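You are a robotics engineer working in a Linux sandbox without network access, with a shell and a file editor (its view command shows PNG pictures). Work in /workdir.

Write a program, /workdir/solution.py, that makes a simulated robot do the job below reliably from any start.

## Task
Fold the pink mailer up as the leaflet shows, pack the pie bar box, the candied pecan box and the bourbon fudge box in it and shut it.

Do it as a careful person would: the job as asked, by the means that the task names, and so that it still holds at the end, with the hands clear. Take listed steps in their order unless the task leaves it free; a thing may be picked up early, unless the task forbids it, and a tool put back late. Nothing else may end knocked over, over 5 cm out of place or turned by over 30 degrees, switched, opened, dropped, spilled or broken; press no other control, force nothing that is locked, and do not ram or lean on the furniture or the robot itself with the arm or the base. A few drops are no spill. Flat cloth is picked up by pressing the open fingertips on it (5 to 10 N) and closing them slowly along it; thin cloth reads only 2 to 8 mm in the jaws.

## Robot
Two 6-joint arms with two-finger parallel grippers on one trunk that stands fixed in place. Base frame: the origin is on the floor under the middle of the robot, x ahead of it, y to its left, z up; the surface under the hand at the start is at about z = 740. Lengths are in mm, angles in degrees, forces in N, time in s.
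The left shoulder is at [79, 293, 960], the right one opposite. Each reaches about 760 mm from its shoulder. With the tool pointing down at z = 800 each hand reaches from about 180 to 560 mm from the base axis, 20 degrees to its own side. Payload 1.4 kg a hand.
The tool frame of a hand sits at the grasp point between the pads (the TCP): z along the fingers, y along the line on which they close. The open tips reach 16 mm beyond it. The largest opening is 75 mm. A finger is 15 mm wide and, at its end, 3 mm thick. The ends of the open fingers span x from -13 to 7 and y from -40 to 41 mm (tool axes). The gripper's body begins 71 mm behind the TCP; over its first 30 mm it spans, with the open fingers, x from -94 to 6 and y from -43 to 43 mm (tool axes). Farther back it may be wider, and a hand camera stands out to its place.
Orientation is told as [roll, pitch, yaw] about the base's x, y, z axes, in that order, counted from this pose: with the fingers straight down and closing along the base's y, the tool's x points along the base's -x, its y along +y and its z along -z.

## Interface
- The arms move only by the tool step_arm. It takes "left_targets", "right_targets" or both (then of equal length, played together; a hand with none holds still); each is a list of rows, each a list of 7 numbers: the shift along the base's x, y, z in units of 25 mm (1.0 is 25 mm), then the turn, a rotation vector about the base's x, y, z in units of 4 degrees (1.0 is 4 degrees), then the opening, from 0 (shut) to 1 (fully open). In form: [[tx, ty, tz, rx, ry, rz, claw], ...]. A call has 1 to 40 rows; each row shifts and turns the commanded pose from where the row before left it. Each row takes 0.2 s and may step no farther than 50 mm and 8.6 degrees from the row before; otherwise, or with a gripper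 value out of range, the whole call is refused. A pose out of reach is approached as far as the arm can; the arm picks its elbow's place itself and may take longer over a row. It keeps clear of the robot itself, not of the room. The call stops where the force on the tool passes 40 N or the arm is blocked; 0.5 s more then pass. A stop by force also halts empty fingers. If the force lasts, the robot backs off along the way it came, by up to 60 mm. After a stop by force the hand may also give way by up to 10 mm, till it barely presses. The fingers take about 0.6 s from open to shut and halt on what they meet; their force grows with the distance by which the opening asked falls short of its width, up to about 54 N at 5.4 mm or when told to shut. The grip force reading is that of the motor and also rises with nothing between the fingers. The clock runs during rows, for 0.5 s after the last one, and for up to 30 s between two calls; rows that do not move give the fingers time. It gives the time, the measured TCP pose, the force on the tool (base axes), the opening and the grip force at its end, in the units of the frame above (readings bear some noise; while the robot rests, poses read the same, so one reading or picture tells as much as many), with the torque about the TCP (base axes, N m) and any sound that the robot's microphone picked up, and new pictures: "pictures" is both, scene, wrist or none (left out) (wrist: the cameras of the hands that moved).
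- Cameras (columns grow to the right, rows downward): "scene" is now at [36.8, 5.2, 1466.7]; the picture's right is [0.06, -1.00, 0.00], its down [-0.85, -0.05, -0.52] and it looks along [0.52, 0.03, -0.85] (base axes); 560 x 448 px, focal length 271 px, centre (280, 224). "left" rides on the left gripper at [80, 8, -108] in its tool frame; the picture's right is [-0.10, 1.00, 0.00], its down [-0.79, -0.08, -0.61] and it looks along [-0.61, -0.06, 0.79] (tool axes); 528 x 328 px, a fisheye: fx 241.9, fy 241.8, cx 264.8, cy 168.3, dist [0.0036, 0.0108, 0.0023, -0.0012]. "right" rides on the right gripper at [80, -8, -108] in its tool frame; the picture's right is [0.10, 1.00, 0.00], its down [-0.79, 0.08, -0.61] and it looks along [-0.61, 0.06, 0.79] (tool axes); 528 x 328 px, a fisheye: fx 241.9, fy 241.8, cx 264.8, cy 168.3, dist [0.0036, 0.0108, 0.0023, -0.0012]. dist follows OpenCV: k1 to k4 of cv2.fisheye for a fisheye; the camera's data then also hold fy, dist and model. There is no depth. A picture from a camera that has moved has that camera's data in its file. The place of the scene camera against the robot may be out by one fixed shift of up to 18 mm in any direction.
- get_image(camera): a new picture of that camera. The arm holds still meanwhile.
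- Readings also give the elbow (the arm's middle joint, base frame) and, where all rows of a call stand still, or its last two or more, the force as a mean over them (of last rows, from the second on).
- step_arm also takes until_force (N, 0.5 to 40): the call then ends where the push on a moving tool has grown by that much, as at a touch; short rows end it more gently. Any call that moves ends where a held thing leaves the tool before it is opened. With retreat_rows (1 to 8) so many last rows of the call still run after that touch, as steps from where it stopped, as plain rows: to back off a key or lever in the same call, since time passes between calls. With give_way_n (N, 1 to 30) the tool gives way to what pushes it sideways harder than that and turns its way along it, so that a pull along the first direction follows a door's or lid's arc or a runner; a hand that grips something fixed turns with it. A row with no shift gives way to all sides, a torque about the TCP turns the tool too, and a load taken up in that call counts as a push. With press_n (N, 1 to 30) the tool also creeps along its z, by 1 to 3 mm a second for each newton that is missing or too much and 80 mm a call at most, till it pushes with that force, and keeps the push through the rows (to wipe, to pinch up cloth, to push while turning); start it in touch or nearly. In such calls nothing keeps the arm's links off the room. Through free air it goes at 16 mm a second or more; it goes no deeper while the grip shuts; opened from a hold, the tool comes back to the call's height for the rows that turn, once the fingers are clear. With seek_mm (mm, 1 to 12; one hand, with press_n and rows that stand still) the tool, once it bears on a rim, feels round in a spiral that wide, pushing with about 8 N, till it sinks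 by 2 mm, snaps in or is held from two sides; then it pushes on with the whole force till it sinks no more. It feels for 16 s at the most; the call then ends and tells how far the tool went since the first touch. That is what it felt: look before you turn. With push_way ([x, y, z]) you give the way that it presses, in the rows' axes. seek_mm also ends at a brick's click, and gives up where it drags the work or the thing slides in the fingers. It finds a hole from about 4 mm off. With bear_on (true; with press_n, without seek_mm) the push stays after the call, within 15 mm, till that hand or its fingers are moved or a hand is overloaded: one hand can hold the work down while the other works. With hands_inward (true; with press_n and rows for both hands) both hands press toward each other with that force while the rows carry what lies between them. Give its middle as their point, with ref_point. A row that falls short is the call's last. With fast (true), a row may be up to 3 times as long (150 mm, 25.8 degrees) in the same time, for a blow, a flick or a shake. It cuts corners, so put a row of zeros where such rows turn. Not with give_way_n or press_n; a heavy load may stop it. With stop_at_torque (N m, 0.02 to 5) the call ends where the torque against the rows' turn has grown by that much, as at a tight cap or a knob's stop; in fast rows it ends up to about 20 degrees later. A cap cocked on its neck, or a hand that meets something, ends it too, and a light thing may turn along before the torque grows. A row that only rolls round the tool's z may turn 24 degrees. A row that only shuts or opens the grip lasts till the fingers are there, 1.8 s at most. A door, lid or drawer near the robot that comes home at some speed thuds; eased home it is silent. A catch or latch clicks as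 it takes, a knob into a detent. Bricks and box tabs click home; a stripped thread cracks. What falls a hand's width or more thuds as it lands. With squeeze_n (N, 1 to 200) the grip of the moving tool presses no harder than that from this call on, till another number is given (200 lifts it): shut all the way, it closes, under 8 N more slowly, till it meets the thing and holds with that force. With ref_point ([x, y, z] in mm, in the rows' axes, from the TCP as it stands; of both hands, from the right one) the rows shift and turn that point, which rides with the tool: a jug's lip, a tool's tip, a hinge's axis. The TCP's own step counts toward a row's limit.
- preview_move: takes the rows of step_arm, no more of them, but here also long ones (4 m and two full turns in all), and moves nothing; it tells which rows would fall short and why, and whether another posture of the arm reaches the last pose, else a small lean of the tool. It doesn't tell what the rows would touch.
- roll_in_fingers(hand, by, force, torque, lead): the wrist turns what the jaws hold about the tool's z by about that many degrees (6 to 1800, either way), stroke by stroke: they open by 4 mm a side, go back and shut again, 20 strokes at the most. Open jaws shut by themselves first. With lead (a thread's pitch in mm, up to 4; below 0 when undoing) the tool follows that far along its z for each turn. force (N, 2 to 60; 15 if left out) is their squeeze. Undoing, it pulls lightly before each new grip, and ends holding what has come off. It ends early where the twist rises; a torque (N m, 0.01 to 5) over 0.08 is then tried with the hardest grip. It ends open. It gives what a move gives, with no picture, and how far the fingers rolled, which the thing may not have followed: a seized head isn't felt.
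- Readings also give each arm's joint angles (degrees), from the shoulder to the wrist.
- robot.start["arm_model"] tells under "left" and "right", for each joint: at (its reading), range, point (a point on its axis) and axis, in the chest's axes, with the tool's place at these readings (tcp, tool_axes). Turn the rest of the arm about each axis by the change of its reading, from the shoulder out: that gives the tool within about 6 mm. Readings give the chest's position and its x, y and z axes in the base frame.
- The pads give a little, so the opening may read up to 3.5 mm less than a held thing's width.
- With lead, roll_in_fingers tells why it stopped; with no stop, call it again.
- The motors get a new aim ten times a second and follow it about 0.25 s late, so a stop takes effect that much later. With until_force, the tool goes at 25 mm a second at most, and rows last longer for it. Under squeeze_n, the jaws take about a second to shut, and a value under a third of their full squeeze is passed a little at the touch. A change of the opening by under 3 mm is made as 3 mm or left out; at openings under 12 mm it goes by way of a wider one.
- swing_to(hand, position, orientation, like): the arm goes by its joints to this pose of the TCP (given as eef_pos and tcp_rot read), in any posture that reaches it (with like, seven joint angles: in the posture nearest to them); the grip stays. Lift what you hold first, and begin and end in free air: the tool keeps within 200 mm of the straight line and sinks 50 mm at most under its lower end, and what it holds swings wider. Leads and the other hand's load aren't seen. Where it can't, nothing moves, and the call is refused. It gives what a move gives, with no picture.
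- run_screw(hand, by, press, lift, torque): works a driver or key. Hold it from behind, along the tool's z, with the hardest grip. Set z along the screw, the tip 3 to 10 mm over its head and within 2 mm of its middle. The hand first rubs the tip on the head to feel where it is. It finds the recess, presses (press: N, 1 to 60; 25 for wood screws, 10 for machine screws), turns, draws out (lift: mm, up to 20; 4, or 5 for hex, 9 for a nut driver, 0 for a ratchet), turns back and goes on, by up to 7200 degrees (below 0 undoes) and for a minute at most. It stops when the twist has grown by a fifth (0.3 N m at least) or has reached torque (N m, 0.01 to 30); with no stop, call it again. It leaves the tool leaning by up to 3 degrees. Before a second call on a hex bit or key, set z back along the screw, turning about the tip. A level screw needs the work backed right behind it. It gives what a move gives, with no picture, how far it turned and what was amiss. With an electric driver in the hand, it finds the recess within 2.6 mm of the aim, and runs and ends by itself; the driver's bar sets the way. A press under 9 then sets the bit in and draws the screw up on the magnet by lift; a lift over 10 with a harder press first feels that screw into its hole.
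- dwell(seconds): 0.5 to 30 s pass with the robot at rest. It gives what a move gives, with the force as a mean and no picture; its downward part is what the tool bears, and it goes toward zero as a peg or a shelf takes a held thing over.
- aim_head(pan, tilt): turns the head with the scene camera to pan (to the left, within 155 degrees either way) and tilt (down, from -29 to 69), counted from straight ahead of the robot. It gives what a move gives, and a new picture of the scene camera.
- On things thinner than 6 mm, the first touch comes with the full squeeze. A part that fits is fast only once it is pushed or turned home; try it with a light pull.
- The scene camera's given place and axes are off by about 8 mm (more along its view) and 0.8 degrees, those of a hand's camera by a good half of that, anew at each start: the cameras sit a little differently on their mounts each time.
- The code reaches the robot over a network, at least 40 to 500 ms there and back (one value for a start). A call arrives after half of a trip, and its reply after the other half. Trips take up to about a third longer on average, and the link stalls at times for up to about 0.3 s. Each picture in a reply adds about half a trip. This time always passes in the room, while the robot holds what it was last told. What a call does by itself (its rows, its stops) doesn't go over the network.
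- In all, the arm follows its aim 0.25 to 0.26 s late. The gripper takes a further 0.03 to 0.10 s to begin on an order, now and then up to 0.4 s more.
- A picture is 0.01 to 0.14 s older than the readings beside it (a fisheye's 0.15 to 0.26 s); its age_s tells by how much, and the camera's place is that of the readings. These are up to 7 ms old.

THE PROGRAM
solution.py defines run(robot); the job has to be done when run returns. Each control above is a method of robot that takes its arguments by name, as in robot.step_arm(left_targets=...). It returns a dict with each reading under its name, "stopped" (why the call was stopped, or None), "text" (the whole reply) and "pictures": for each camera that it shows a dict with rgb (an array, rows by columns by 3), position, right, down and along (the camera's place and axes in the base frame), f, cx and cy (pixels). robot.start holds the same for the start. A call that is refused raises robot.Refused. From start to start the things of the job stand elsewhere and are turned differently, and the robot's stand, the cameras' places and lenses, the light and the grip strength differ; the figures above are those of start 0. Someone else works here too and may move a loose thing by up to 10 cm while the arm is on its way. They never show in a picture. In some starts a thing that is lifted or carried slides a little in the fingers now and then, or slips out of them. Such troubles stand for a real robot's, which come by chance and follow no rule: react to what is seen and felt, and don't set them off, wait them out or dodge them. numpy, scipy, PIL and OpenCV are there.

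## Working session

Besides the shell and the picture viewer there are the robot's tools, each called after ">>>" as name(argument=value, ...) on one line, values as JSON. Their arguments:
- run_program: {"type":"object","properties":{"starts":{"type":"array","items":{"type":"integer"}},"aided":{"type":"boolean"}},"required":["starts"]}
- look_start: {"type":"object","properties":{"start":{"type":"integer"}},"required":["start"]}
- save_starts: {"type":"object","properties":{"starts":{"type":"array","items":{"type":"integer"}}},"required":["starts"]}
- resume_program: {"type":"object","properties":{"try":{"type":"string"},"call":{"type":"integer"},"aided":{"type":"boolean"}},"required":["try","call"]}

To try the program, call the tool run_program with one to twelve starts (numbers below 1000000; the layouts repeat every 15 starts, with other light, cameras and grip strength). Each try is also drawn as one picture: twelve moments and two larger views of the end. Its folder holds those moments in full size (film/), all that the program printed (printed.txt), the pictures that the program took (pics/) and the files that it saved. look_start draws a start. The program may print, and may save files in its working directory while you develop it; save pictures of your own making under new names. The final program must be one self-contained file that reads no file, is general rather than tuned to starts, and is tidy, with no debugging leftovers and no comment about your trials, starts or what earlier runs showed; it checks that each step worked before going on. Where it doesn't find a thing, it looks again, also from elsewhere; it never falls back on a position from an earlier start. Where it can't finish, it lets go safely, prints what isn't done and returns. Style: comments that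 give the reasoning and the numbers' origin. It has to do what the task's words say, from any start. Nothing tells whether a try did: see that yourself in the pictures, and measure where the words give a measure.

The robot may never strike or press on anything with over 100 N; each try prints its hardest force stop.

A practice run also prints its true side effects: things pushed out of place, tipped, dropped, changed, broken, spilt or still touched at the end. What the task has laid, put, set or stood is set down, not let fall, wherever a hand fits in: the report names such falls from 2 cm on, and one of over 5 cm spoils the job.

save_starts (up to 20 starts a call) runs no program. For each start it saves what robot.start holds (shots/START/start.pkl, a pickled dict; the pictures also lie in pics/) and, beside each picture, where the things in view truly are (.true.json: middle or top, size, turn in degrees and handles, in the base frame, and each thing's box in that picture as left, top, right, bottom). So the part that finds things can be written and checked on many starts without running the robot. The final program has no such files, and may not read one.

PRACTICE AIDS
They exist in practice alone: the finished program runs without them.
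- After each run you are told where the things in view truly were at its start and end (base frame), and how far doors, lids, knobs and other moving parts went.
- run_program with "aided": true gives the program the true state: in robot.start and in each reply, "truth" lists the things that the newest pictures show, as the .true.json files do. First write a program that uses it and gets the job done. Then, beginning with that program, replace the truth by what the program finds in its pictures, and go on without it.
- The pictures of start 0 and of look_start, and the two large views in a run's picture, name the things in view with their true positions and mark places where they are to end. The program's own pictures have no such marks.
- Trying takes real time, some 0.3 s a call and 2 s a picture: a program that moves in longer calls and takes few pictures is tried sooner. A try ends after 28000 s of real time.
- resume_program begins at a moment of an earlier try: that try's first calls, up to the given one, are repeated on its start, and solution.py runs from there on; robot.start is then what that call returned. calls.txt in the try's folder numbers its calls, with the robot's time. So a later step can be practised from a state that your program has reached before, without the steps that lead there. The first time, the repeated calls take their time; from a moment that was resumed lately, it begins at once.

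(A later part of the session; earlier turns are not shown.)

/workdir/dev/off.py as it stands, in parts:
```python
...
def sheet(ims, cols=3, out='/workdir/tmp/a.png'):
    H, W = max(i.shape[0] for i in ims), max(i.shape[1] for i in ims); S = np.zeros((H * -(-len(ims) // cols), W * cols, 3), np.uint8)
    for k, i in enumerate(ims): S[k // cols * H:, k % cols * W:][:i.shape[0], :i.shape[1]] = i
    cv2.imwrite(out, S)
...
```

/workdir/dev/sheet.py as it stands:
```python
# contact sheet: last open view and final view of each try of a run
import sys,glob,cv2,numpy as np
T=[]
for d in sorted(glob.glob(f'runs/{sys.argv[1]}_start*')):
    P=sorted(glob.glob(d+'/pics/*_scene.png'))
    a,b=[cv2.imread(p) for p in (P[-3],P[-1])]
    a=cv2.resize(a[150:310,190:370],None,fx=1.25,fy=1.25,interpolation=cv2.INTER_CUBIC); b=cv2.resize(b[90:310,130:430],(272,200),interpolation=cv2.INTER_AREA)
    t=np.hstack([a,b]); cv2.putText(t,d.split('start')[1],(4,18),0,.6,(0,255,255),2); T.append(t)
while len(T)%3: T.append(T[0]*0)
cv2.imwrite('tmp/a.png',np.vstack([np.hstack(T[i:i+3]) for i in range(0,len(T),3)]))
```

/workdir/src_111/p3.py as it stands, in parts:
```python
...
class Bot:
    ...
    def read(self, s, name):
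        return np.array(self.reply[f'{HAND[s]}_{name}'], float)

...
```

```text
truly, at the start (base frame, mm): pink mailer middle [403.0, 2.0, 741.0], turned -95.0 degrees; pie bar box middle [452.0, 451.0, 750.0], turned -39.0 degrees; pink mailer inside top [407.0, 2.0, 743.0], turned -95.0 degrees; candied pecan box middle [526.0, 282.0, 750.0], turned -170.0 degrees; bourbon fudge box middle [488.0, -385.0, 750.0], turned -78.0 degrees; pink mailer left front ear middle [321.0, 139.0, 741.0], turned to -0.0 degrees (shut 90.0, open 0.0); pink mailer left inner wall middle [421.0, 205.0, 741.0], turned to 0.0 degrees (shut 90.0, open 0.0); pink mailer left wall top middle [418.0, 171.0, 741.0], turned to 0.0 degrees (shut 90.0, open 0.0); pink mailer left outer wall middle [415.0, 137.0, 741.0], turned to 0.0 degrees (shut 90.0, open 0.0); pink mailer right front ear middle [297.0, -117.0, 741.0], turned to -0.0 degrees (shut 90.0, open 0.0); pink mailer left back ear middle [508.0, 121.0, 741.0], turned to 0.0 degrees (shut 90.0, open 0.0); pink mailer front wall middle [308.0, 11.0, 741.0], turned to 0.0 degrees (shut 90.0, open 0.0); pink mailer right outer wall middle [390.0, -132.0, 741.0], turned to 0.0 degrees (shut 90.0, open 0.0); pink mailer right wall top middle [387.0, -167.0, 741.0], turned to 0.0 degrees (shut 90.0, open 0.0); pink mailer right inner wall middle [384.0, -201.0, 741.0], turned to 0.0 degrees (shut 90.0, open 0.0); pink mailer back wall middle [498.0, -7.0, 741.0], turned to -0.0 degrees (shut 90.0, open 0.0)
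truly, at the end (base frame, mm): pink mailer front wall middle [398.0, 110.0, 773.0], turned to 89.2 degrees (shut 90.0, open 0.0); pink mailer tuck flap middle [398.0, 107.0, 772.0], turned to 88.7 degrees (shut 90.0, open 0.0); pink mailer lid middle [403.0, 45.0, 802.0], turned to 90.9 degrees (shut 90.0, open 0.0); pink mailer left wall top middle [503.0, 53.0, 805.0], turned to 83.2 degrees (shut 90.0, open 0.0); pink mailer right wall top middle [303.0, 37.0, 805.0], turned to 83.9 degrees (shut 90.0, open 0.0); pink mailer right lid wing middle [313.0, 38.0, 779.0], turned to 95.4 degrees (shut 90.0, open 0.0); pink mailer left inner wall middle [499.0, 53.0, 774.0], turned to 96.1 degrees (shut 90.0, open 0.0); pink mailer back wall middle [408.0, -18.0, 773.0], turned to 91.2 degrees (shut 90.0, open 0.0); pink mailer right inner wall middle [307.0, 38.0, 774.0], turned to 95.4 degrees (shut 90.0, open 0.0); pink mailer left outer wall middle [506.0, 54.0, 773.0], turned to 89.6 degrees (shut 90.0, open 0.0); pink mailer right outer wall middle [300.0, 37.0, 773.0], turned to 89.6 degrees (shut 90.0, open 0.0)
truly, parts that move: pink mailer left front ear turns from 90 (shut) to 0 (open) degrees: -0 at the start, -67.9 to 165.7 on the way, 89.6 at the end; pink mailer left inner wall turns from 90 (shut) to 0 (open) degrees: 0 at the start, 0 to 107.8 on the way, 96.1 at the end; pink mailer left wall top turns from 90 (shut) to 0 (open) degrees: 0 at the start, 0 to 99.9 on the way, 83.2 at the end; pink mailer left outer wall turns from 90 (shut) to 0 (open) degrees: 0 at the start, -0.1 to 90.4 on the way, 89.6 at the end; pink mailer right front ear turns from 90 (shut) to 0 (open) degrees: -0 at the start, -67.9 to 164.7 on the way, 89.6 at the end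; pink mailer left back ear turns from 90 (shut) to 0 (open) degrees: 0 at the start, -49.2 to 158.7 on the way, 89.6 at the end; pink mailer front wall turns from 90 (shut) to 0 (open) degrees: 0 at the start, 0 to 159 on the way, 89.2 at the end; pink mailer right outer wall turns from 90 (shut) to 0 (open) degrees: 0 at the start, -0.1 to 90.4 on the way, 89.6 at the end

start 266: the program ran to its end; ended at 1092 s after 332 calls; force stops 0; side effects: none; picture: runs/111_start266/film.png
truly, at the start (base frame, mm): pink mailer middle [459.0, 104.0, 741.0], turned -45.0 degrees; pie bar box middle [402.0, 491.0, 750.0], turned 166.0 degrees; pink mailer inside top [462.0, 106.0, 743.0], turned -45.0 degrees; candied pecan box middle [571.0, 464.0, 750.0], turned 81.0 degrees; bourbon fudge box middle [499.0, -405.0, 750.0], turned 1.0 degrees; pink mailer left inner wall middle [315.0, 248.0, 741.0], turned to 0.0 degrees (shut 90.0, open 0.0); pink mailer left wall top middle [339.0, 224.0, 741.0], turned to 0.0 degrees (shut 90.0, open 0.0); pink mailer left outer wall middle [364.0, 199.0, 741.0], turned to 0.0 degrees (shut 90.0, open 0.0); pink mailer front wall middle [392.0, 36.0, 741.0], turned to 0.0 degrees (shut 90.0, open 0.0); pink mailer left front ear middle [302.0, 128.0, 741.0], turned to -0.0 degrees (shut 90.0, open 0.0); pink mailer left back ear middle [435.0, 261.0, 741.0], turned to 0.0 degrees (shut 90.0, open 0.0); pink mailer right front ear middle [483.0, -54.0, 741.0], turned to -0.0 degrees (shut 90.0, open 0.0); pink mailer left lid wing middle [513.0, 320.0, 741.0], turned to 0.0 degrees (shut 90.0, open 0.0); pink mailer back wall middle [527.0, 171.0, 741.0], turned to -0.0 degrees (shut 90.0, open 0.0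); pink mailer right outer wall middle [554.0, 8.0, 741.0], turned to 0.0 degrees (shut 90.0, open 0.0); pink mailer lid middle [593.0, 237.0, 741.0], turned to 0.0 degrees (shut 90.0, open 0.0)
truly, at the end (base frame, mm): pink mailer front wall middle [397.0, 108.0, 773.0], turned to 89.4 degrees (shut 90.0, open 0.0); pink mailer tuck flap middle [397.0, 105.0, 772.0], turned to 88.4 degrees (shut 90.0, open 0.0); pink mailer lid middle [404.0, 43.0, 802.0], turned to 91.1 degrees (shut 90.0, open 0.0); pink mailer left wall top middle [503.0, 55.0, 805.0], turned to 83.5 degrees (shut 90.0, open 0.0); pink mailer right wall top middle [304.0, 33.0, 805.0], turned to 84.3 degrees (shut 90.0, open 0.0); pink mailer back wall middle [411.0, -19.0, 773.0], turned to 91.0 degrees (shut 90.0, open 0.0); pink mailer right lid wing middle [315.0, 34.0, 779.0], turned to 95.5 degrees (shut 90.0, open 0.0); pink mailer left inner wall middle [500.0, 54.0, 774.0], turned to 95.8 degrees (shut 90.0, open 0.0); pink mailer right inner wall middle [308.0, 33.0, 774.0], turned to 95.0 degrees (shut 90.0, open 0.0); pink mailer left outer wall middle [507.0, 55.0, 773.0], turned to 89.6 degrees (shut 90.0, open 0.0); pink mailer right outer wall middle [301.0, 32.0, 773.0], turned to 89.6 degrees (shut 90.0, open 0.0)
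truly, parts that move: pink mailer left inner wall turns from 90 (shut) to 0 (open) degrees: 0 at the start, -0.1 to 103.4 on the way, 95.8 at the end; pink mailer left wall top turns from 90 (shut) to 0 (open) degrees: 0 at the start, 0 to 99.4 on the way, 83.5 at the end; pink mailer left outer wall turns from 90 (shut) to 0 (open) degrees: 0 at the start, -0.2 to 90.4 on the way, 89.6 at the end; pink mailer front wall turns from 90 (shut) to 0 (open) degrees: 0 at the start, -0.1 to 159.3 on the way, 89.4 at the end; pink mailer left front ear turns from 90 (shut) to 0 (open) degrees: -0 at the start, -68.3 to 165.5 on the way, 89.6 at the end; pink mailer left back ear turns from 90 (shut) to 0 (open) degrees: 0 at the start, -53.8 to 155.9 on the way, 90 at the end; pink mailer right front ear turns from 90 (shut) to 0 (open) degrees: -0 at the start, -68.3 to 166.1 on the way, 89.6 at the end; pink mailer left lid wing turns from 90 (shut) to 0 (open) degrees: 0 at the start, -1.4 to 172 on the way, 96 at the end

start 267: the program ran to its end; ended at 988 s after 341 calls; force stops 0; side effects: none; picture: runs/111_start267/film.png
truly, at the start (base frame, mm): pink mailer middle [363.0, -15.0, 741.0], turned -134.0 degrees; pie bar box middle [307.0, 307.0, 750.0], turned -144.0 degrees; pink mailer inside top [366.0, -18.0, 743.0], turned -134.0 degrees; candied pecan box middle [537.0, 256.0, 750.0], turned 6.0 degrees; bourbon fudge box middle [426.0, -349.0, 750.0], turned 167.0 degrees; pink mailer left front ear middle [384.0, 143.0, 741.0], turned to -0.0 degrees (shut 90.0, open 0.0); pink mailer right outer wall middle [270.0, -113.0, 741.0], turned to 0.0 degrees (shut 90.0, open 0.0); pink mailer right wall top middle [246.0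, -138.0, 741.0], turned to 0.0 degrees (shut 90.0, open 0.0); pink mailer right back ear middle [343.0, -173.0, 741.0], turned to 0.0 degrees (shut 90.0, open 0.0); pink mailer left outer wall middle [456.0, 83.0, 741.0], turned to 0.0 degrees (shut 90.0, open 0.0); pink mailer front wall middle [294.0, 51.0, 741.0], turned to 0.0 degrees (shut 90.0, open 0.0); pink mailer left wall top middle [480.0, 108.0, 741.0], turned to 0.0 degrees (shut 90.0, open 0.0); pink mailer right inner wall middle [222.0, -163.0, 741.0], turned to 0.0 degrees (shut 90.0, open 0.0); pink mailer left inner wall middle [504.0, 133.0, 741.0], turned to 0.0 degrees (shut 90.0, open 0.0); pink mailer right front ear middle [206.0, -43.0, 741.0], turned to -0.0 degrees (shut 90.0, open 0.0); pink mailer back wall middle [433.0, -81.0, 741.0], turned to -0.0 degrees (shut 90.0, open 0.0)
truly, at the end (base frame, mm): pink mailer front wall middle [388.0, 99.0, 773.0], turned to 89.2 degrees (shut 90.0, open 0.0); pink mailer tuck flap middle [388.0, 96.0, 773.0], turned to 89.1 degrees (shut 90.0, open 0.0); pink mailer lid middle [393.0, 34.0, 803.0], turned to 90.5 degrees (shut 90.0, open 0.0); pink mailer left wall top middle [493.0, 43.0, 805.0], turned to 82.3 degrees (shut 90.0, open 0.0); pink mailer right wall top middle [293.0, 26.0, 805.0], turned to 82.8 degrees (shut 90.0, open 0.0); pink mailer back wall middle [399.0, -29.0, 773.0], turned to 91.2 degrees (shut 90.0, open 0.0); pink mailer left inner wall middle [489.0, 42.0, 774.0], turned to 97.0 degrees (shut 90.0, open 0.0); pink mailer left outer wall middle [497.0, 43.0, 773.0], turned to 89.6 degrees (shut 90.0, open 0.0); pink mailer right inner wall middle [297.0, 27.0, 774.0], turned to 96.5 degrees (shut 90.0, open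 0.0); pink mailer right outer wall middle [290.0, 26.0, 773.0], turned to 89.6 degrees (shut 90.0, open 0.0)
truly, parts that move: pink mailer left front ear turns from 90 (shut) to 0 (open) degrees: -0 at the start, -67.9 to 165.3 on the way, 89.6 at the end; pink mailer right outer wall turns from 90 (shut) to 0 (open) degrees: 0 at the start, -0.1 to 90.4 on the way, 89.6 at the end; pink mailer right wall top turns from 90 (shut) to 0 (open) degrees: 0 at the start, -1.3 to 99.6 on the way, 82.8 at the end; pink mailer right back ear turns from 90 (shut) to 0 (open) degrees: 0 at the start, -60.3 to 156.2 on the way, 89.6 at the end; pink mailer left outer wall turns from 90 (shut) to 0 (open) degrees: 0 at the start, 0 to 90.4 on the way, 89.6 at the end; pink mailer front wall turns from 90 (shut) to 0 (open) degrees: 0 at the start, 0 to 158.6 on the way, 89.2 at the end; pink mailer left wall top turns from 90 (shut) to 0 (open) degrees: 0 at the start, 0 to 99.9 on the way, 82.3 at the end; pink mailer right inner wall turns from 90 (shut) to 0 (open) degrees: 0 at the start, -0.9 to 110.1 on the way, 96.5 at the end

start 268: the program ran to its end; ended at 1134 s after 348 calls; force stops 0; side effects: none; picture: runs/111_start268/film.png
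truly, at the start (base frame, mm): pink mailer middle [452.0, 54.0, 741.0], turned -124.0 degrees; pie bar box middle [409.0, 417.0, 750.0], turned 73.0 degrees; pink mailer inside top [456.0, 52.0, 743.0], turned -124.0 degrees; candied pecan box middle [692.0, 342.0, 750.0], turned 9.0 degrees; bourbon fudge box middle [503.0, -201.0, 750.0], turned 48.0 degrees; pink mailer right front ear middle [302.0, 0.0, 741.0], turned to -0.0 degrees (shut 90.0, open 0.0); pink mailer right inner wall middle [338.0, -115.0, 741.0], turned to 0.0 degrees (shut 90.0, open 0.0); pink mailer right wall top middle [357.0, -87.0, 741.0], turned to 0.0 degrees (shut 90.0, open 0.0); pink mailer right outer wall middle [377.0, -58.0, 741.0], turned to 0.0 degrees (shut 90.0, open 0.0); pink mailer left front ear middle [446.0, 213.0, 741.0], turned to -0.0 degrees (shut 90.0, open 0.0); pink mailer front wall middle [373.0, 107.0, 741.0], turned to 0.0 degrees (shut 90.0, open 0.0); pink mailer right back ear middle [458.0, -105.0, 741.0], turned to 0.0 degrees (shut 90.0, open 0.0); pink mailer left outer wall middle [528.0, 166.0, 741.0], turned to 0.0 degrees (shut 90.0, open 0.0); pink mailer left wall top middle [548.0, 195.0, 741.0], turned to 0.0 degrees (shut 90.0, open 0.0); pink mailer left inner wall middle [567.0, 223.0, 741.0], turned to 0.0 degrees (shut 90.0, open 0.0); pink mailer back wall middle [531.0, 0.0, 741.0], turned to -0.0 degrees (shut 90.0, open 0.0)
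truly, at the end (base frame, mm): pink mailer front wall middle [395.0, 109.0, 773.0], turned to 89.3 degrees (shut 90.0, open 0.0); pink mailer lid middle [401.0, 45.0, 802.0], turned to 91.1 degrees (shut 90.0, open 0.0); pink mailer left wall top middle [501.0, 54.0, 805.0], turned to 82.7 degrees (shut 90.0, open 0.0); pink mailer right wall top middle [302.0, 36.0, 805.0], turned to 83.4 degrees (shut 90.0, open 0.0); pink mailer back wall middle [407.0, -18.0, 773.0], turned to 91.1 degrees (shut 90.0, open 0.0); pink mailer left inner wall middle [497.0, 54.0, 774.0], turned to 96.6 degrees (shut 90.0, open 0.0); pink mailer right inner wall middle [305.0, 36.0, 774.0], turned to 95.9 degrees (shut 90.0, open 0.0); pink mailer left outer wall middle [504.0, 55.0, 773.0], turned to 89.6 degrees (shut 90.0, open 0.0); pink mailer right outer wall middle [298.0, 35.0, 773.0], turned to 89.6 degrees (shut 90.0, open 0.0)
truly, parts that move: pink mailer right front ear turns from 90 (shut) to 0 (open) degrees: -0 at the start, -69.6 to 166.7 on the way, 89.6 at the end; pink mailer right inner wall turns from 90 (shut) to 0 (open) degrees: 0 at the start, 0 to 105 on the way, 95.9 at the end; pink mailer right wall top turns from 90 (shut) to 0 (open) degrees: 0 at the start, 0 to 99.4 on the way, 83.4 at the end; pink mailer right outer wall turns from 90 (shut) to 0 (open) degrees: 0 at the start, 0 to 90.4 on the way, 89.6 at the end; pink mailer left front ear turns from 90 (shut) to 0 (open) degrees: -0 at the start, -69.6 to 166.3 on the way, 89.6 at the end; pink mailer front wall turns from 90 (shut) to 0 (open) degrees: 0 at the start, 0 to 159.7 on the way, 89.3 at the end; pink mailer right back ear turns from 90 (shut) to 0 (open) degrees: 0 at the start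, -47.1 to 153.5 on the way, 89.9 at the end; pink mailer left outer wall turns from 90 (shut) to 0 (open) degrees: 0 at the start, -0.1 to 90.4 on the way, 89.6 at the end

start 269: the program ran to its end; ended at 1018 s after 350 calls; force stops 0; side effects: none; picture: runs/111_start269/film.png
truly, at the start (base frame, mm): pink mailer middle [513.0, -51.0, 741.0], turned 9.0 degrees; pie bar box middle [312.0, 320.0, 750.0], turned 22.0 degrees; pink mailer inside top [513.0, -47.0, 743.0], turned 9.0 degrees; candied pecan box middle [496.0, 393.0, 750.0], turned -5.0 degrees; bourbon fudge box middle [378.0, -222.0, 750.0], turned 52.0 degrees; pink mailer left inner wall middle [312.0, -83.0, 741.0], turned to 0.0 degrees (shut 90.0, open 0.0); pink mailer left wall top middle [346.0, -77.0, 741.0], turned to 0.0 degrees (shut 90.0, open 0.0); pink mailer left outer wall middle [380.0, -72.0, 741.0], turned to 0.0 degrees (shut 90.0, open 0.0); pink mailer left lid wing middle [370.0, 119.0, 741.0], turned to 0.0 degrees (shut 90.0, open 0.0); pink mailer left back ear middle [372.0, 22.0, 741.0], turned to 0.0 degrees (shut 90.0, open 0.0); pink mailer tuck flap middle [471.0, 225.0, 741.0], turned to -0.0 degrees (shut 90.0, open 0.0); pink mailer left front ear middle [401.0, -164.0, 741.0], turned to -0.0 degrees (shut 90.0, open 0.0); pink mailer lid middle [485.0, 136.0, 741.0], turned to 0.0 degrees (shut 90.0, open 0.0); pink mailer back wall middle [499.0, 43.0, 741.0], turned to -0.0 degrees (shut 90.0, open 0.0); pink mailer front wall middle [528.0, -146.0, 741.0], turned to 0.0 degrees (shut 90.0, open 0.0); pink mailer right lid wing middle [598.0, 155.0, 741.0], turned to 0.0 degrees (shut 90.0, open 0.0)
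truly, at the end (base frame, mm): pink mailer front wall middle [407.0, 94.0, 773.0], turned to 89.3 degrees (shut 90.0, open 0.0); pink mailer tuck flap middle [407.0, 91.0, 774.0], turned to 89.5 degrees (shut 90.0, open 0.0); pink mailer lid middle [410.0, 29.0, 803.0], turned to 90.2 degrees (shut 90.0, open 0.0); pink mailer left wall top middle [510.0, 34.0, 805.0], turned to 82.9 degrees (shut 90.0, open 0.0); pink mailer right wall top middle [310.0, 25.0, 805.0], turned to 84.4 degrees (shut 90.0, open 0.0); pink mailer back wall middle [413.0, -34.0, 773.0], turned to 91.1 degrees (shut 90.0, open 0.0); pink mailer right lid wing middle [320.0, 26.0, 780.0], turned to 94.7 degrees (shut 90.0, open 0.0); pink mailer left inner wall middle [506.0, 34.0, 774.0], turned to 96.4 degrees (shut 90.0, open 0.0); pink mailer right inner wall middle [314.0, 25.0, 774.0], turned to 94.9 degrees (shut 90.0, open 0.0); pink mailer left outer wall middle [513.0, 34.0, 773.0], turned to 89.6 degrees (shut 90.0, open 0.0); pink mailer right outer wall middle [307.0, 25.0, 773.0], turned to 89.6 degrees (shut 90.0, open 0.0)
truly, parts that move: pink mailer left inner wall turns from 90 (shut) to 0 (open) degrees: 0 at the start, 0 to 108.2 on the way, 96.4 at the end; pink mailer left wall top turns from 90 (shut) to 0 (open) degrees: 0 at the start, -0.2 to 99.9 on the way, 82.9 at the end; pink mailer left outer wall turns from 90 (shut) to 0 (open) degrees: 0 at the start, -0.1 to 90.4 on the way, 89.6 at the end; pink mailer left lid wing turns from 90 (shut) to 0 (open) degrees: 0 at the start, -2.4 to 172 on the way, 94.7 at the end; pink mailer left back ear turns from 90 (shut) to 0 (open) degrees: 0 at the start, -54 to 162.1 on the way, 89.6 at the end; pink mailer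 tuck flap turns from 90 (shut) to 0 (open) degrees: -0 at the start, -0 to 116.6 on the way, 89.5 at the end; pink mailer left front ear turns from 90 (shut) to 0 (open) degrees: -0 at the start, -68.4 to 165.6 on the way, 89.6 at the end; pink mailer lid turns from 90 (shut) to 0 (open) degrees: 0 at the start, -50.2 to 90.2 on the way, 90.2 at the end

start 270: the program ran to its end; ended at 1056 s after 346 calls; force stops 0; side effects: none; picture: runs/111_start270/film.png
truly, at the start (base frame, mm): pink mailer middle [470.0, 28.0, 741.0], turned 126.0 degrees; pie bar box middle [590.0, 273.0, 750.0], turned -43.0 degrees; pink mailer inside top [467.0, 26.0, 743.0], turned 126.0 degrees; candied pecan box middle [342.0, 393.0, 750.0], turned -176.0 degrees; bourbon fudge box middle [421.0, -357.0, 750.0], turned -54.0 degrees; pink mailer lid middle [317.0, -83.0, 741.0], turned to 0.0 degrees (shut 90.0, open 0.0); pink mailer tuck flap middle [244.0, -136.0, 741.0], turned to -0.0 degrees (shut 90.0, open 0.0); pink mailer right lid wing middle [248.0, 10.0, 741.0], turned to 0.0 degrees (shut 90.0, open 0.0); pink mailer right inner wall middle [351.0, 194.0, 741.0], turned to 0.0 degrees (shut 90.0, open 0.0); pink mailer right wall top middle [371.0, 166.0, 741.0], turned to 0.0 degrees (shut 90.0, open 0.0); pink mailer back wall middle [393.0, -28.0, 741.0], turned to -0.0 degrees (shut 90.0, open 0.0); pink mailer right back ear middle [319.0, 77.0, 741.0], turned to 0.0 degrees (shut 90.0, open 0.0); pink mailer right outer wall middle [392.0, 138.0, 741.0], turned to 0.0 degrees (shut 90.0, open 0.0); pink mailer left lid wing middle [383.0, -177.0, 741.0], turned to 0.0 degrees (shut 90.0, open 0.0); pink mailer right front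 ear middle [472.0, 187.0, 741.0], turned to -0.0 degrees (shut 90.0, open 0.0); pink mailer left back ear middle [469.0, -131.0, 741.0], turned to 0.0 degrees (shut 90.0, open 0.0)
truly, at the end (base frame, mm): pink mailer front wall middle [404.0, 100.0, 773.0], turned to 89.2 degrees (shut 90.0, open 0.0); pink mailer tuck flap middle [404.0, 97.0, 772.0], turned to 88.6 degrees (shut 90.0, open 0.0); pink mailer lid middle [407.0, 35.0, 802.0], turned to 91.0 degrees (shut 90.0, open 0.0); pink mailer left wall top middle [507.0, 41.0, 805.0], turned to 82.3 degrees (shut 90.0, open 0.0); pink mailer right wall top middle [307.0, 30.0, 805.0], turned to 83.8 degrees (shut 90.0, open 0.0); pink mailer left inner wall middle [504.0, 40.0, 774.0], turned to 97.0 degrees (shut 90.0, open 0.0); pink mailer right inner wall middle [311.0, 31.0, 774.0], turned to 95.5 degrees (shut 90.0, open 0.0); pink mailer back wall middle [410.0, -28.0, 773.0], turned to 91.1 degrees (shut 90.0, open 0.0); pink mailer left outer wall middle [511.0, 41.0, 773.0], turned to 89.6 degrees (shut 90.0, open 0.0); pink mailer right outer wall middle [304.0, 30.0, 773.0], turned to 89.6 degrees (shut 90.0, open 0.0)
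truly, parts that move: pink mailer lid turns from 90 (shut) to 0 (open) degrees: 0 at the start, -50.4 to 91 on the way, 91 at the end; pink mailer tuck flap turns from 90 (shut) to 0 (open) degrees: -0 at the start, -0 to 123.3 on the way, 88.6 at the end; pink mailer right lid wing turns from 90 (shut) to 0 (open) degrees: 0 at the start, -3.2 to 172 on the way, 95.3 at the end; pink mailer right inner wall turns from 90 (shut) to 0 (open) degrees: 0 at the start, 0 to 108.3 on the way, 95.5 at the end; pink mailer right wall top turns from 90 (shut) to 0 (open) degrees: 0 at the start, 0 to 99.8 on the way, 83.8 at the end; pink mailer back wall turns from 90 (shut) to 0 (open) degrees: -0 at the start, -0.7 to 156.2 on the way, 91.1 at the end; pink mailer right back ear turns from 90 (shut) to 0 (open) degrees: 0 at the start, -57.8 to 158.6 on the way, 89.6 at the end; pink mailer right outer wall turns from 90 (shut) to 0 (open) degrees: 0 at the start, -0.2 to 90.4 on the way, 89.6 at the end

start 271: the program ran to its end; ended at 1108 s after 356 calls; force stops 0; side effects: none; picture: runs/111_start271/film.png
truly, at the start (base frame, mm): pink mailer middle [386.0, 111.0, 741.0], turned -154.0 degrees; pie bar box middle [444.0, 466.0, 750.0], turned -123.0 degrees; pink mailer inside top [388.0, 107.0, 743.0], turned -154.0 degrees; candied pecan box middle [369.0, 318.0, 750.0], turned 156.0 degrees; bourbon fudge box middle [318.0, -193.0, 750.0], turned 99.0 degrees; pink mailer right back ear middle [311.0, -30.0, 741.0], turned to 0.0 degrees (shut 90.0, open 0.0); pink mailer right wall top middle [233.0, 37.0, 741.0], turned to -0.0 degrees (shut 90.0, open 0.0); pink mailer right outer wall middle [264.0, 52.0, 741.0], turned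 to -0.0 degrees (shut 90.0, open 0.0); pink mailer right inner wall middle [202.0, 23.0, 741.0], turned to -0.0 degrees (shut 90.0, open 0.0); pink mailer right lid wing middle [364.0, -111.0, 741.0], turned to 0.0 degrees (shut 90.0, open 0.0); pink mailer front wall middle [345.0, 197.0, 741.0], turned to 0.0 degrees (shut 90.0, open 0.0); pink mailer back wall middle [427.0, 24.0, 741.0], turned to -0.0 degrees (shut 90.0, open 0.0); pink mailer right front ear middle [229.0, 140.0, 741.0], turned to -0.0 degrees (shut 90.0, open 0.0); pink mailer lid middle [468.0, -60.0, 741.0], turned to -0.0 degrees (shut 90.0, open 0.0); pink mailer left front ear middle [461.0, 251.0, 741.0], turned to -0.0 degrees (shut 90.0, open 0.0); pink mailer tuck flap middle [507.0, -142.0, 741.0], turned to -0.0 degrees (shut 90.0, open 0.0)
truly, at the end (base frame, mm): pink mailer front wall middle [398.0, 97.0, 773.0], turned to 89.2 degrees (shut 90.0, open 0.0); pink mailer tuck flap middle [398.0, 94.0, 773.0], turned to 89.1 degrees (shut 90.0, open 0.0); pink mailer lid middle [403.0, 32.0, 803.0], turned to 90.5 degrees (shut 90.0, open 0.0); pink mailer left wall top middle [503.0, 41.0, 805.0], turned to 83.1 degrees (shut 90.0, open 0.0); pink mailer right wall top middle [303.0, 25.0, 805.0], turned to 84.2 degrees (shut 90.0, open 0.0); pink mailer back wall middle [408.0, -30.0, 773.0], turned to 91.2 degrees (shut 90.0, open 0.0); pink mailer left inner wall middle [499.0, 40.0, 774.0], turned to 96.2 degrees (shut 90.0, open 0.0); pink mailer left outer wall middle [506.0, 41.0, 773.0], turned to 89.6 degrees (shut 90.0, open 0.0); pink mailer right inner wall middle [307.0, 25.0, 774.0], turned to 95.1 degrees (shut 90.0, open 0.0); pink mailer right outer wall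 middle [300.0, 25.0, 773.0], turned to 89.6 degrees (shut 90.0, open 0.0)
truly, parts that move: pink mailer right back ear turns from 90 (shut) to 0 (open) degrees: 0 at the start, -50.9 to 160.5 on the way, 89.9 at the end; pink mailer right wall top turns from 90 (shut) to 0 (open) degrees: -0 at the start, -0 to 99.7 on the way, 84.2 at the end; pink mailer right outer wall turns from 90 (shut) to 0 (open) degrees: -0 at the start, -0 to 90.4 on the way, 89.6 at the end; pink mailer right inner wall turns from 90 (shut) to 0 (open) degrees: -0 at the start, -0 to 105.8 on the way, 95.1 at the end; pink mailer right lid wing turns from 90 (shut) to 0 (open) degrees: 0 at the start, -2 to 172 on the way, 95.1 at the end; pink mailer front wall turns from 90 (shut) to 0 (open) degrees: 0 at the start, 0 to 159.6 on the way, 89.2 at the end; pink mailer back wall turns from 90 (shut) to 0 (open) degrees: -0 at the start, -0.7 to 154.3 on the way, 91.2 at the end; pink mailer right front ear turns from 90 (shut) to 0 (open) degrees: -0 at the start, -69.1 to 166 on the way, 89.6 at the end

start 272: the program ran to its end; ended at 1136 s after 376 calls; force stops 1, the hardest at 40 N; side effects: none; picture: runs/111_start272/film.png
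truly, at the start (base frame, mm): pink mailer middle [334.0, -128.0, 741.0], turned -79.0 degrees; pie bar box middle [298.0, 241.0, 750.0], turned -110.0 degrees; pink mailer inside top [338.0, -127.0, 743.0], turned -79.0 degrees; candied pecan box middle [446.0, 277.0, 750.0], turned 151.0 degrees; bourbon fudge box middle [596.0, -369.0, 750.0], turned 130.0 degrees; pink mailer left inner wall middle [297.0, 73.0, 741.0], turned to 0.0 degrees (shut 90.0, open 0.0); pink mailer right outer wall middle [359.0, -260.0, 741.0], turned to 0.0 degrees (shut 90.0, open 0.0); pink mailer left wall top middle [303.0, 39.0, 741.0], turned to 0.0 degrees (shut 90.0, open 0.0); pink mailer right wall top middle [365.0, -295.0, 741.0], turned to 0.0 degrees (shut 90.0, open 0.0); pink mailer right front ear middle [265.0, -271.0, 741.0], turned to -0.0 degrees (shut 90.0, open 0.0); pink mailer front wall middle [241.0, -145.0, 741.0], turned to 0.0 degrees (shut 90.0, open 0.0); pink mailer right back ear middle [450.0, -237.0, 741.0], turned to 0.0 degrees (shut 90.0, open 0.0); pink mailer left outer wall middle [310.0, 5.0, 741.0], turned to 0.0 degrees (shut 90.0, open 0.0); pink mailer back wall middle [428.0, -110.0, 741.0], turned to -0.0 degrees (shut 90.0, open 0.0); pink mailer right inner wall middle [372.0, -328.0, 741.0], turned to 0.0 degrees (shut 90.0, open 0.0); pink mailer left back ear middle [403.0, 16.0, 741.0], turned to 0.0 degrees (shut 90.0, open 0.0)
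truly, at the end (base frame, mm): pink mailer tuck flap middle [388.0, 100.0, 776.0], turned to 90.6 degrees (shut 90.0, open 0.0); pink mailer front wall middle [388.0, 103.0, 773.0], turned to 89.1 degrees (shut 90.0, open 0.0); pink mailer lid middle [393.0, 39.0, 804.0], turned to 89.1 degrees (shut 90.0, open 0.0); pink mailer left wall top middle [493.0, 48.0, 805.0], turned to 82.7 degrees (shut 90.0, open 0.0); pink mailer right wall top middle [294.0, 31.0, 805.0], turned to 83.1 degrees (shut 90.0, open 0.0); pink mailer back wall middle [399.0, -24.0, 773.0], turned to 91.2 degrees (shut 90.0, open 0.0); pink mailer right lid wing middle [304.0, 32.0, 781.0], turned to 95.0 degrees (shut 90.0, open 0.0); pink mailer left inner wall middle [489.0, 47.0, 774.0], turned to 96.5 degrees (shut 90.0, open 0.0); pink mailer right inner wall middle [297.0, 31.0, 774.0], turned to 96.2 degrees (shut 90.0, open 0.0); pink mailer left outer wall middle [497.0, 48.0, 773.0], turned to 89.6 degrees (shut 90.0, open 0.0); pink mailer right outer wall middle [290.0, 30.0, 773.0], turned to 89.6 degrees (shut 90.0, open 0.0)
truly, parts that move: pink mailer left inner wall turns from 90 (shut) to 0 (open) degrees: 0 at the start, -0.3 to 109.8 on the way, 96.5 at the end; pink mailer right outer wall turns from 90 (shut) to 0 (open) degrees: 0 at the start, -0.2 to 90.4 on the way, 89.6 at the end; pink mailer left wall top turns from 90 (shut) to 0 (open) degrees: 0 at the start, -0.2 to 99.5 on the way, 82.7 at the end; pink mailer right wall top turns from 90 (shut) to 0 (open) degrees: 0 at the start, -0.1 to 99.6 on the way, 83.1 at the end; pink mailer right front ear turns from 90 (shut) to 0 (open) degrees: -0 at the start, -67.6 to 166.1 on the way, 89.6 at the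 end; pink mailer front wall turns from 90 (shut) to 0 (open) degrees: 0 at the start, 0 to 159.4 on the way, 89.1 at the end; pink mailer right back ear turns from 90 (shut) to 0 (open) degrees: 0 at the start, -56.4 to 155.2 on the way, 90 at the end; pink mailer left outer wall turns from 90 (shut) to 0 (open) degrees: 0 at the start, -0.1 to 90.4 on the way, 89.6 at the end

start 273: the program ran to its end; ended at 1031 s after 352 calls; force stops 0; side effects: none; picture: runs/111_start273/film.png
truly, at the start (base frame, mm): pink mailer middle [358.0, 141.0, 741.0], turned -97.0 degrees; pie bar box middle [598.0, 341.0, 750.0], turned -14.0 degrees; pink mailer inside top [362.0, 141.0, 743.0], turned -97.0 degrees; candied pecan box middle [505.0, 542.0, 750.0], turned -119.0 degrees; bourbon fudge box middle [289.0, -182.0, 750.0], turned 113.0 degrees; pink mailer right front ear middle [249.0, 25.0, 741.0], turned to -0.0 degrees (shut 90.0, open 0.0); pink mailer right outer wall middle [342.0, 7.0, 741.0], turned to 0.0 degrees (shut 90.0, open 0.0); pink mailer right wall top middle [338.0, -27.0, 741.0], turned to 0.0 degrees (shut 90.0, open 0.0); pink mailer right inner wall middle [334.0, -61.0, 741.0], turned to 0.0 degrees (shut 90.0, open 0.0); pink mailer front wall middle [263.0, 152.0, 741.0], turned to 0.0 degrees (shut 90.0, open 0.0); pink mailer right back ear middle [437.0, 3.0, 741.0], turned to 0.0 degrees (shut 90.0, open 0.0); pink mailer left front ear middle [279.0, 280.0, 741.0], turned to -0.0 degrees (shut 90.0, open 0.0); pink mailer back wall middle [453.0, 130.0, 741.0], turned to -0.0 degrees (shut 90.0, open 0.0); pink mailer left wall top middle [378.0, 310.0, 741.0], turned to 0.0 degrees (shut 90.0,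 open 0.0); pink mailer left outer wall middle [374.0, 275.0, 741.0], turned to 0.0 degrees (shut 90.0, open 0.0); pink mailer left inner wall middle [382.0, 344.0, 741.0], turned to 0.0 degrees (shut 90.0, open 0.0)
truly, at the end (base frame, mm): pink mailer front wall middle [395.0, 99.0, 773.0], turned to 89.2 degrees (shut 90.0, open 0.0); pink mailer lid middle [399.0, 34.0, 802.0], turned to 90.9 degrees (shut 90.0, open 0.0); pink mailer left wall top middle [499.0, 41.0, 805.0], turned to 82.1 degrees (shut 90.0, open 0.0); pink mailer right wall top middle [298.0, 29.0, 805.0], turned to 82.2 degrees (shut 90.0, open 0.0); pink mailer right lid wing middle [309.0, 29.0, 779.0], turned to 94.9 degrees (shut 90.0, open 0.0); pink mailer back wall middle [402.0, -29.0, 773.0], turned to 91.2 degrees (shut 90.0, open 0.0); pink mailer left inner wall middle [495.0, 40.0, 774.0], turned to 97.2 degrees (shut 90.0, open 0.0); pink mailer right inner wall middle [302.0, 29.0, 774.0], turned to 97.1 degrees (shut 90.0, open 0.0); pink mailer left outer wall middle [502.0, 41.0, 773.0], turned to 89.6 degrees (shut 90.0, open 0.0); pink mailer right outer wall middle [295.0, 28.0, 773.0], turned to 89.6 degrees (shut 90.0, open 0.0); leaflet middle [805.0, 240.0, 873.0], turned -100.0 degrees
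truly, parts that move: pink mailer right front ear turns from 90 (shut) to 0 (open) degrees: -0 at the start, -70.3 to 161.7 on the way, 89.6 at the end; pink mailer right outer wall turns from 90 (shut) to 0 (open) degrees: 0 at the start, -0.1 to 90.4 on the way, 89.6 at the end; pink mailer right wall top turns from 90 (shut) to 0 (open) degrees: 0 at the start, 0 to 99.1 on the way, 82.2 at the end; pink mailer right inner wall turns from 90 (shut) to 0 (open) degrees: 0 at the start, 0 to 109.5 on the way, 97.1 at the end; pink mailer front wall turns from 90 (shut) to 0 (open) degrees: 0 at the start, 0 to 159.8 on the way, 89.2 at the end; pink mailer right back ear turns from 90 (shut) to 0 (open) degrees: 0 at the start, -54.9 to 153.9 on the way, 89.6 at the end; pink mailer left front ear turns from 90 (shut) to 0 (open) degrees: -0 at the start, -70.3 to 165.4 on the way, 89.6 at the end; pink mailer back wall turns from 90 (shut) to 0 (open) degrees: -0 at the start, -1 to 155.3 on the way, 91.2 at the end
```

```bash
cd /workdir; python3 - <<'P'
s=open('dev/sheet.py').read()
s=s.replace("a,b=[cv2.imread(p) for p in (P[-3],P[-1])]","""def colours(p):
        h=cv2.cvtColor(cv2.imread(p)[150:310,190:370],cv2.COLOR_BGR2HSV).astype(int); return ((h[...,0]>20)&(h[...,0]<95)&(h[...,1]>130)).sum()
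    a,b=[cv2.imread(p) for p in (P[-4],P[-1])]""")
open('dev/sheet.py','w').write(s)
P
python3 dev/sheet.py 111; cat runs/111_*/printed.txt
```

```text
(no output)
```

View /workdir/tmp/a.png

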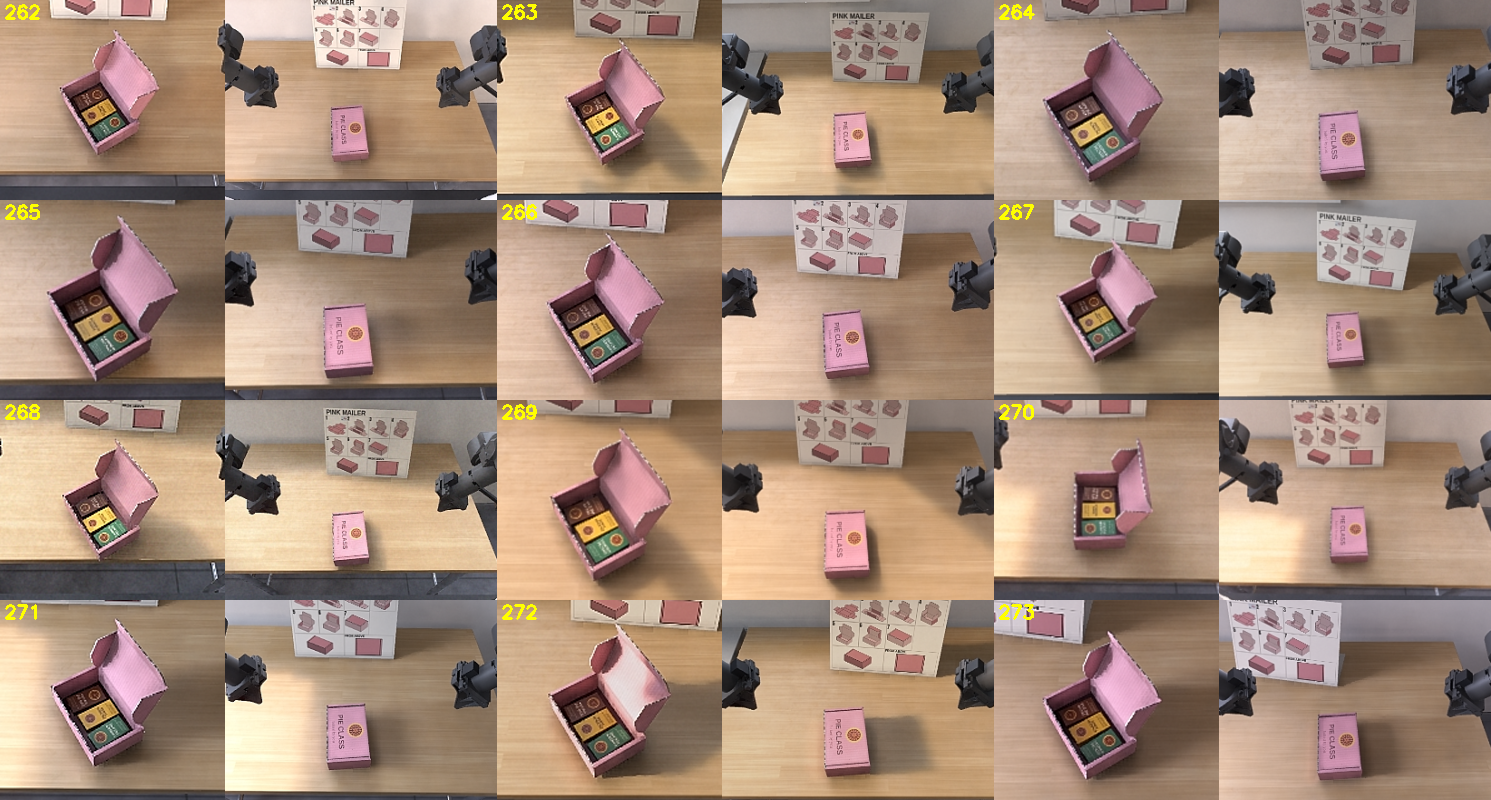

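```bash
cd /workdir && sed -n 520,700p solution.py; ls runs/111_start272/pics | grep -v json | sed 's/.png//; s/_scene/S/; s/_left/L/; s/_right/R/' | tr '\n' ' '
```

```text
def lock_on(view, box):
    """Turns a camera that may be off by many degrees until the mailer's silhouette falls on the card."""
    mask, card = (cv2.resize(a.astype(np.float32), None, fx=.25, fy=.25, interpolation=cv2.INTER_AREA)
                  for a in (view.fill(outlines(box)), view.card))
    match = cv2.matchTemplate(np.pad(card, 12), mask, cv2.TM_CCORR)
    du, dv = np.degrees((V(*cv2.minMaxLoc(match)[3]) - 12) * 4 / view.f)
    view.R = view.R @ rv(dv, -du, 0)


GOOD = V(90, 46, 20)                    # length, width and height of each small box
GOODS = ('pie bar', 'candied pecan', 'bourbon fudge')
NEARBY = 130                            # someone may move a thing by 100 mm


def good_corners(pose, z=TABLE):
    return cuboid(-GOOD * (.5, .5, 0), GOOD * (.5, .5, 1)) @ yawed(pose[2]).T + (*pose[:2], z)


def colour_map(view, name, box, inside, near):
    """Rates each pixel from -1 to 1 for the colour of this good, and from 0 to 1 for bare wood.

    Against the wood the pie bar box is redder (pinkness +0.1) and darker, the pecan box greener (red -0.3), the
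    fudge box lacks blue (yellow +0.5) and the card has more of it (yellow -0.5)."""
    red, yellow = view.log[..., 0] - view.log[..., 1], view.log[..., 1] - view.log[..., 2]
    green = -red        # overexposed wood has lost its red, but it never has less red than green
    shown = (view.hidden == 0) & (cv2.dilate(view.fill(outlines(box)), np.ones((3, 3))) == 0)
    patch = cuboid((300, -430, TABLE), (650, 430, TABLE))
    if near is not None:
        patch[:, :2] = np.clip(patch[:, :2], near[:2] - NEARBY, near[:2] + NEARBY)
    table = view.fill([patch], hull=True).astype(bool) & shown
    table = table if table.any() else shown
    red, yellow = red - np.median(red[table]), yellow - np.median(yellow[table])
    span = round(85 * view.f[0] / (view.p[2] - TABLE))      # pixels across a patch that is wider than a good
    dark = cv2.morphologyEx(view.log[..., 1], cv2.MORPH_BLACKHAT, np.ones((span, span)))
    wood = np.where(shown, (abs(red) < .06) & (abs(yellow) < .1), .6)
    if name == 'pie bar' and near is None and not inside:
        # In a patch of sun it pales, by about half the red that the wood round it has lost.
        lost = cv2.medianBlur(np.clip(-500 * red * shown, 0, 255).astype(np.uint8), 2 * span + 1)
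        red = red + lost.astype(np.float32) / 1000
    tests = {'pie bar': [(red - yellow - .08) / .06, (red + .03) / .04, (yellow + .27) / .05, (dark - .1) / .1],
             'candied pecan': [(yellow - red - .09) / .06, (-red - .1) / .06, (green - .01) / .04],
             'bourbon fudge': [(yellow - .17) / .1]}[name]
    if inside:      # only what shows through the mailer's opening; there shaded card is as red as the pie bar box
        wings = [P for panel, P in zip(NAMES, outlines(box)) if 'wing' in panel]
        opening = view.fill([box.to_base(cuboid((-60, -92, 65), (60, 92, 65)))], hull=True)
        shown, wood = (view.hidden == 0) & (opening > view.fill(wings)), 0 * wood
        if name == 'pie bar':
            card = np.percentile(yellow[view.fill(outlines(box)) > 0], 35)
            tests = [(yellow - card - .08) / .04, (.25 - yellow) / .1, (red + .03) / .05]
        elif name == 'candied pecan':       # in the pink light it is grey, but all else has 0.2 more red than green
            tests = [(green + .1) / .05, 1 - 2. * view.glare]
    return np.clip(np.min(tests, 0), -1, 1) * shown, wood.astype(np.float32)


def find_good(views, name, box, inside=False, near=None):
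    """Pose (x, y, direction of the long side) of a good on the table, near a pose or in the mailer; or None."""
    maps = [colour_map(view, name, box, inside, near) for view in views]
    px, z = 4, TABLE + CARD * inside
    xs, ys = np.arange(130, 820, px), np.arange(-660, 700, px)
    plan = np.stack([*np.meshgrid(xs, ys, indexing='ij'), np.full((len(xs), len(ys)), z + 14)], -1)
    colour, wood = zip(*[[view.pick(a, view.project(plan)) for a in pair] for view, pair in zip(views, maps)])
    colour, wood = sum(colour) / np.maximum(1, np.count_nonzero(colour, axis=0), dtype=np.float32), np.max(wood, 0)
    reached = np.hypot(plan[..., 0] - 80, abs(plan[..., 1]) - 300) < 720        # from the nearer shoulder
    possible = reached if near is None else np.linalg.norm(plan[..., :2] - near[:2], axis=2) < NEARBY
    u, v = np.mgrid[-20:21, -20:21] * px
    best = (-np.inf,)
    for yaw in range(0, 180, 12):
        # Distance outside the good's rectangle: its colour within, wood in a ring round it.
        d = np.maximum(abs(u * cos(yaw) + v * sin(yaw)) - GOOD[0] / 2, abs(v * cos(yaw) - u * sin(yaw)) - GOOD[1] / 2)
        within, ring = (k.astype(np.float32) / k.sum() for k in (d < 0, (d > 10) & (d < 24)))
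        filled, bare = cv2.filter2D(colour, -1, within), cv2.filter2D(wood, -1, ring)
        # The leaflet's drawings are as red as the pie bar box, but have paper round them.
        drawn = (bare < np.interp(plan[..., 0], [660, 750], [.45, .7], left=-1)) & (name == 'pie bar')
        score = np.where(possible & ~drawn, filled + (filled > .05) - cv2.filter2D(colour, -1, ring) / 2 + bare, -9)
        i, j = np.unravel_index(score.argmax(), score.shape)
        best = max(best, (score[i, j], (xs[i], ys[j], yaw)))

    def masks(pose):
        corners = good_corners(pose, z)         # in the mailer, neighbours hide all but the top
        return [view.fill([corners[1::2] if inside else corners], hull=True) for view in views]

    def match(pose):
        return sum(float((mask * m[0]).sum()) for mask, m in zip(masks(pose), maps))

    pose, score = climb(match, best[1], (6, 6, 8), 3)
    shown = sum(np.count_nonzero(mask * m[0]) for mask, m in zip(masks(pose), maps))
    strayed = np.linalg.norm(pose[:2] - best[1][:2]) > 25       # then the colour belongs to some larger thing
    within_walls = (abs(box.from_base(V(*pose[:2], z))[:2]) < (80, 120)).all()
    if strayed or within_walls != inside:
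        return None
    return pose if score > (.1 if inside else .2) * shown and shown > .4 * max(map(np.sum, masks(pose))) else None


def snap_to_edges(view, pose):
    """Refines a good's pose in a close view; None if no outline of its size is there.

    In glare a shadow may have the good's colour, but only the good has sharp edges all round."""
    eye, probes = (view.p - V(*pose[:2], TABLE)) @ yawed(pose[2]), []
    for out in V((1, 0, 0), (-1, 0, 0), (0, 1, 0), (0, -1, 0)):
        foot = [GOOD * (out / 2 + t * np.cross(UP, out)) for t in np.linspace(-.42, .42, 8)]
        facing = eye @ out > GOOD @ abs(out) / 2 + 10
        probes += [(p - 1.5 * out, p + 1.5 * out) for p in [p + GOOD[2] * UP for p in foot] + foot * int(facing)]
    places = np.mgrid[-32:33:2, -10:11:2, :1].reshape(3, -1).T @ yawed(pose[2]).T + (*pose[:2], TABLE)
    found = []
    for yaw in pose[2] + np.arange(-12, 13, 2):
        colours = view.pick(view.log, view.project(places[:, None, None] + V(*probes) @ yawed(yaw).T))
        sharp = np.minimum(np.linalg.norm(colours[:, :, 0] - colours[:, :, 1], axis=2) / .3, 1).mean(1)
        found.append((sharp.max(), *places[sharp.argmax(), :2], yaw))
    sharpness, *pose = max(found)
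    return V(*pose) if sharpness > .65 else None        # a good in full view rates 0.75 or more

# --------------------------------------------------------------------------------------- motion

STIFFNESS = V(300, 350, 400, 13, 15, 9)     # of the joints' servos, N m / rad, measured by pressing on the table


class Failed(Exception):
    """A step did not go as it should; the hands back out and the state is measured anew."""


class Bot:
    """The robot in calibrated coordinates, with what is known of the mailer and the goods."""

    def __init__(self, robot):
        self.robot, self.reply = robot, robot.start
        self.arm = {s: Arm(robot.start, hand) for s, hand in HAND.items()}
        self.mount = {s: np.zeros(6) for s in (1, -1, 0)}       # each camera's shift and turn; 0 is the head's
        self.box = Box()
        self.station = 0            # the box's yaw for which the tool axes given to way() hold as they are
        self.aim = {s: self.read_pose(s) for s in HAND}
        self.opening = {s: min(75., self.width(s)) for s in HAND}
        self.target = {s: self.here(s) for s in HAND}
        self.busy = 1               # the hand that moved last
        self.grip_point = None      # where the holding fingertip was when the box's place was last updated
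        self.bending = ()           # the creases that the present step works on
        self.bent = set()           # those that any step has worked on; the others cannot but be flat
        self.goods = {}             # poses of the goods on the table
        self.brought = set()        # the goods that have been carried toward the mailer
        self.packed = {}            # poses, in the box frame, of those that lie in it
        self.clicks = collections.Counter()     # the clicks heard while each crease was worked on
        self.lid_home = False       # whether the lid was felt to go all the way down
        self.tries = collections.Counter()

    def read(self, s, name):
        return np.array(self.reply[f'{HAND[s]}_{name}'], float)

    def read_pose(self, s):
        """TCP and tool axes as the robot reads them."""
        turn = Rotation.from_euler('xyz', self.read(s, 'tcp_rot'), degrees=True).as_matrix()
        return self.read(s, 'eef_pos'), turn @ DOWNWARD

    def joints(self, s):
        return self.read(s, 'joint angles')[self.arm[s].used]

    def width(self, s):
        return float(self.read(s, 'width'))

    def pose(self, s):
        """TCP and tool axes, corrected by the calibration."""
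        return self.arm[s].shifted(*self.read_pose(s), self.joints(s), self.arm[s].offsets)

    def tip(self, s, finger=0):
        p, R = self.pose(s)
        return p + R @ (TIP + V(0, finger * self.width(s) / 2, 0))

    def here(self, s):
        """The waypoint at which a hand is now."""
        return Way(self.tip(s), self.pose(s)[1], self.opening[s])

    def way(self, p, R, w=0., finger=0, F=(0, 0, 0)):
        """A waypoint whose place and force are given in the box frame."""
        return Way(self.box.to_base(p), yawed(self.box.pose[2] - self.station) @ R, w, finger, self.box.axes @ V(*F))

    def order(self, s, way):
        """The pose to command for a waypoint: beyond it by as much as the soft joints yield to its force."""
        arm = self.arm[s]
        q, _ = arm.ik(way.tcp(), way.R, self.joints(s))
        _, _, points, axes = arm.fk(q)
        torque = np.cross(axes, (way.p - points) / 1000) @ way.F
000L 000R 000S 002S 003L 003R 005L 005R 006L 006R 007L 007R 009L 009R 010L 010R 011L 011R 013L 013R 014L 014R 016L 016R 017L 017R 019L 019R 020S 023S 024S 025S 026R 037S 038S 039S 040L 051S 052S 053S 054L 065S 066S 067S 068L 078S 079S 080S 081L 081R 081S 087L 087R 087S 094L 094R 094S 100L 100R 100S 113L 113R 113S 127L 127R 127S 138L 138R 138S 153L 153R 153S 172L 172R 172S 181L 181R 181S 189L 189R 189S 200L 200R 200S 210L 210R 210S 220L 220R 220S 231L 231R 231S 238L 238R 238S 263L 263R 263S 271L 271R 271S 292L 292R 292S 302L 302R 302S 312L 312R 312S 320L 320R 320S 330L 330R 330S 340L 340R 340S 342S 343S 344S 345L 352L 352R 352S 354S 355S 356S 357L 364L 364R 364S 369L 369R 369S 371S 372S 373S 374R 381L 381R 381S 389L 389R 389S 397L 397R 397S 402L 402S 407L 407R 407S 
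```

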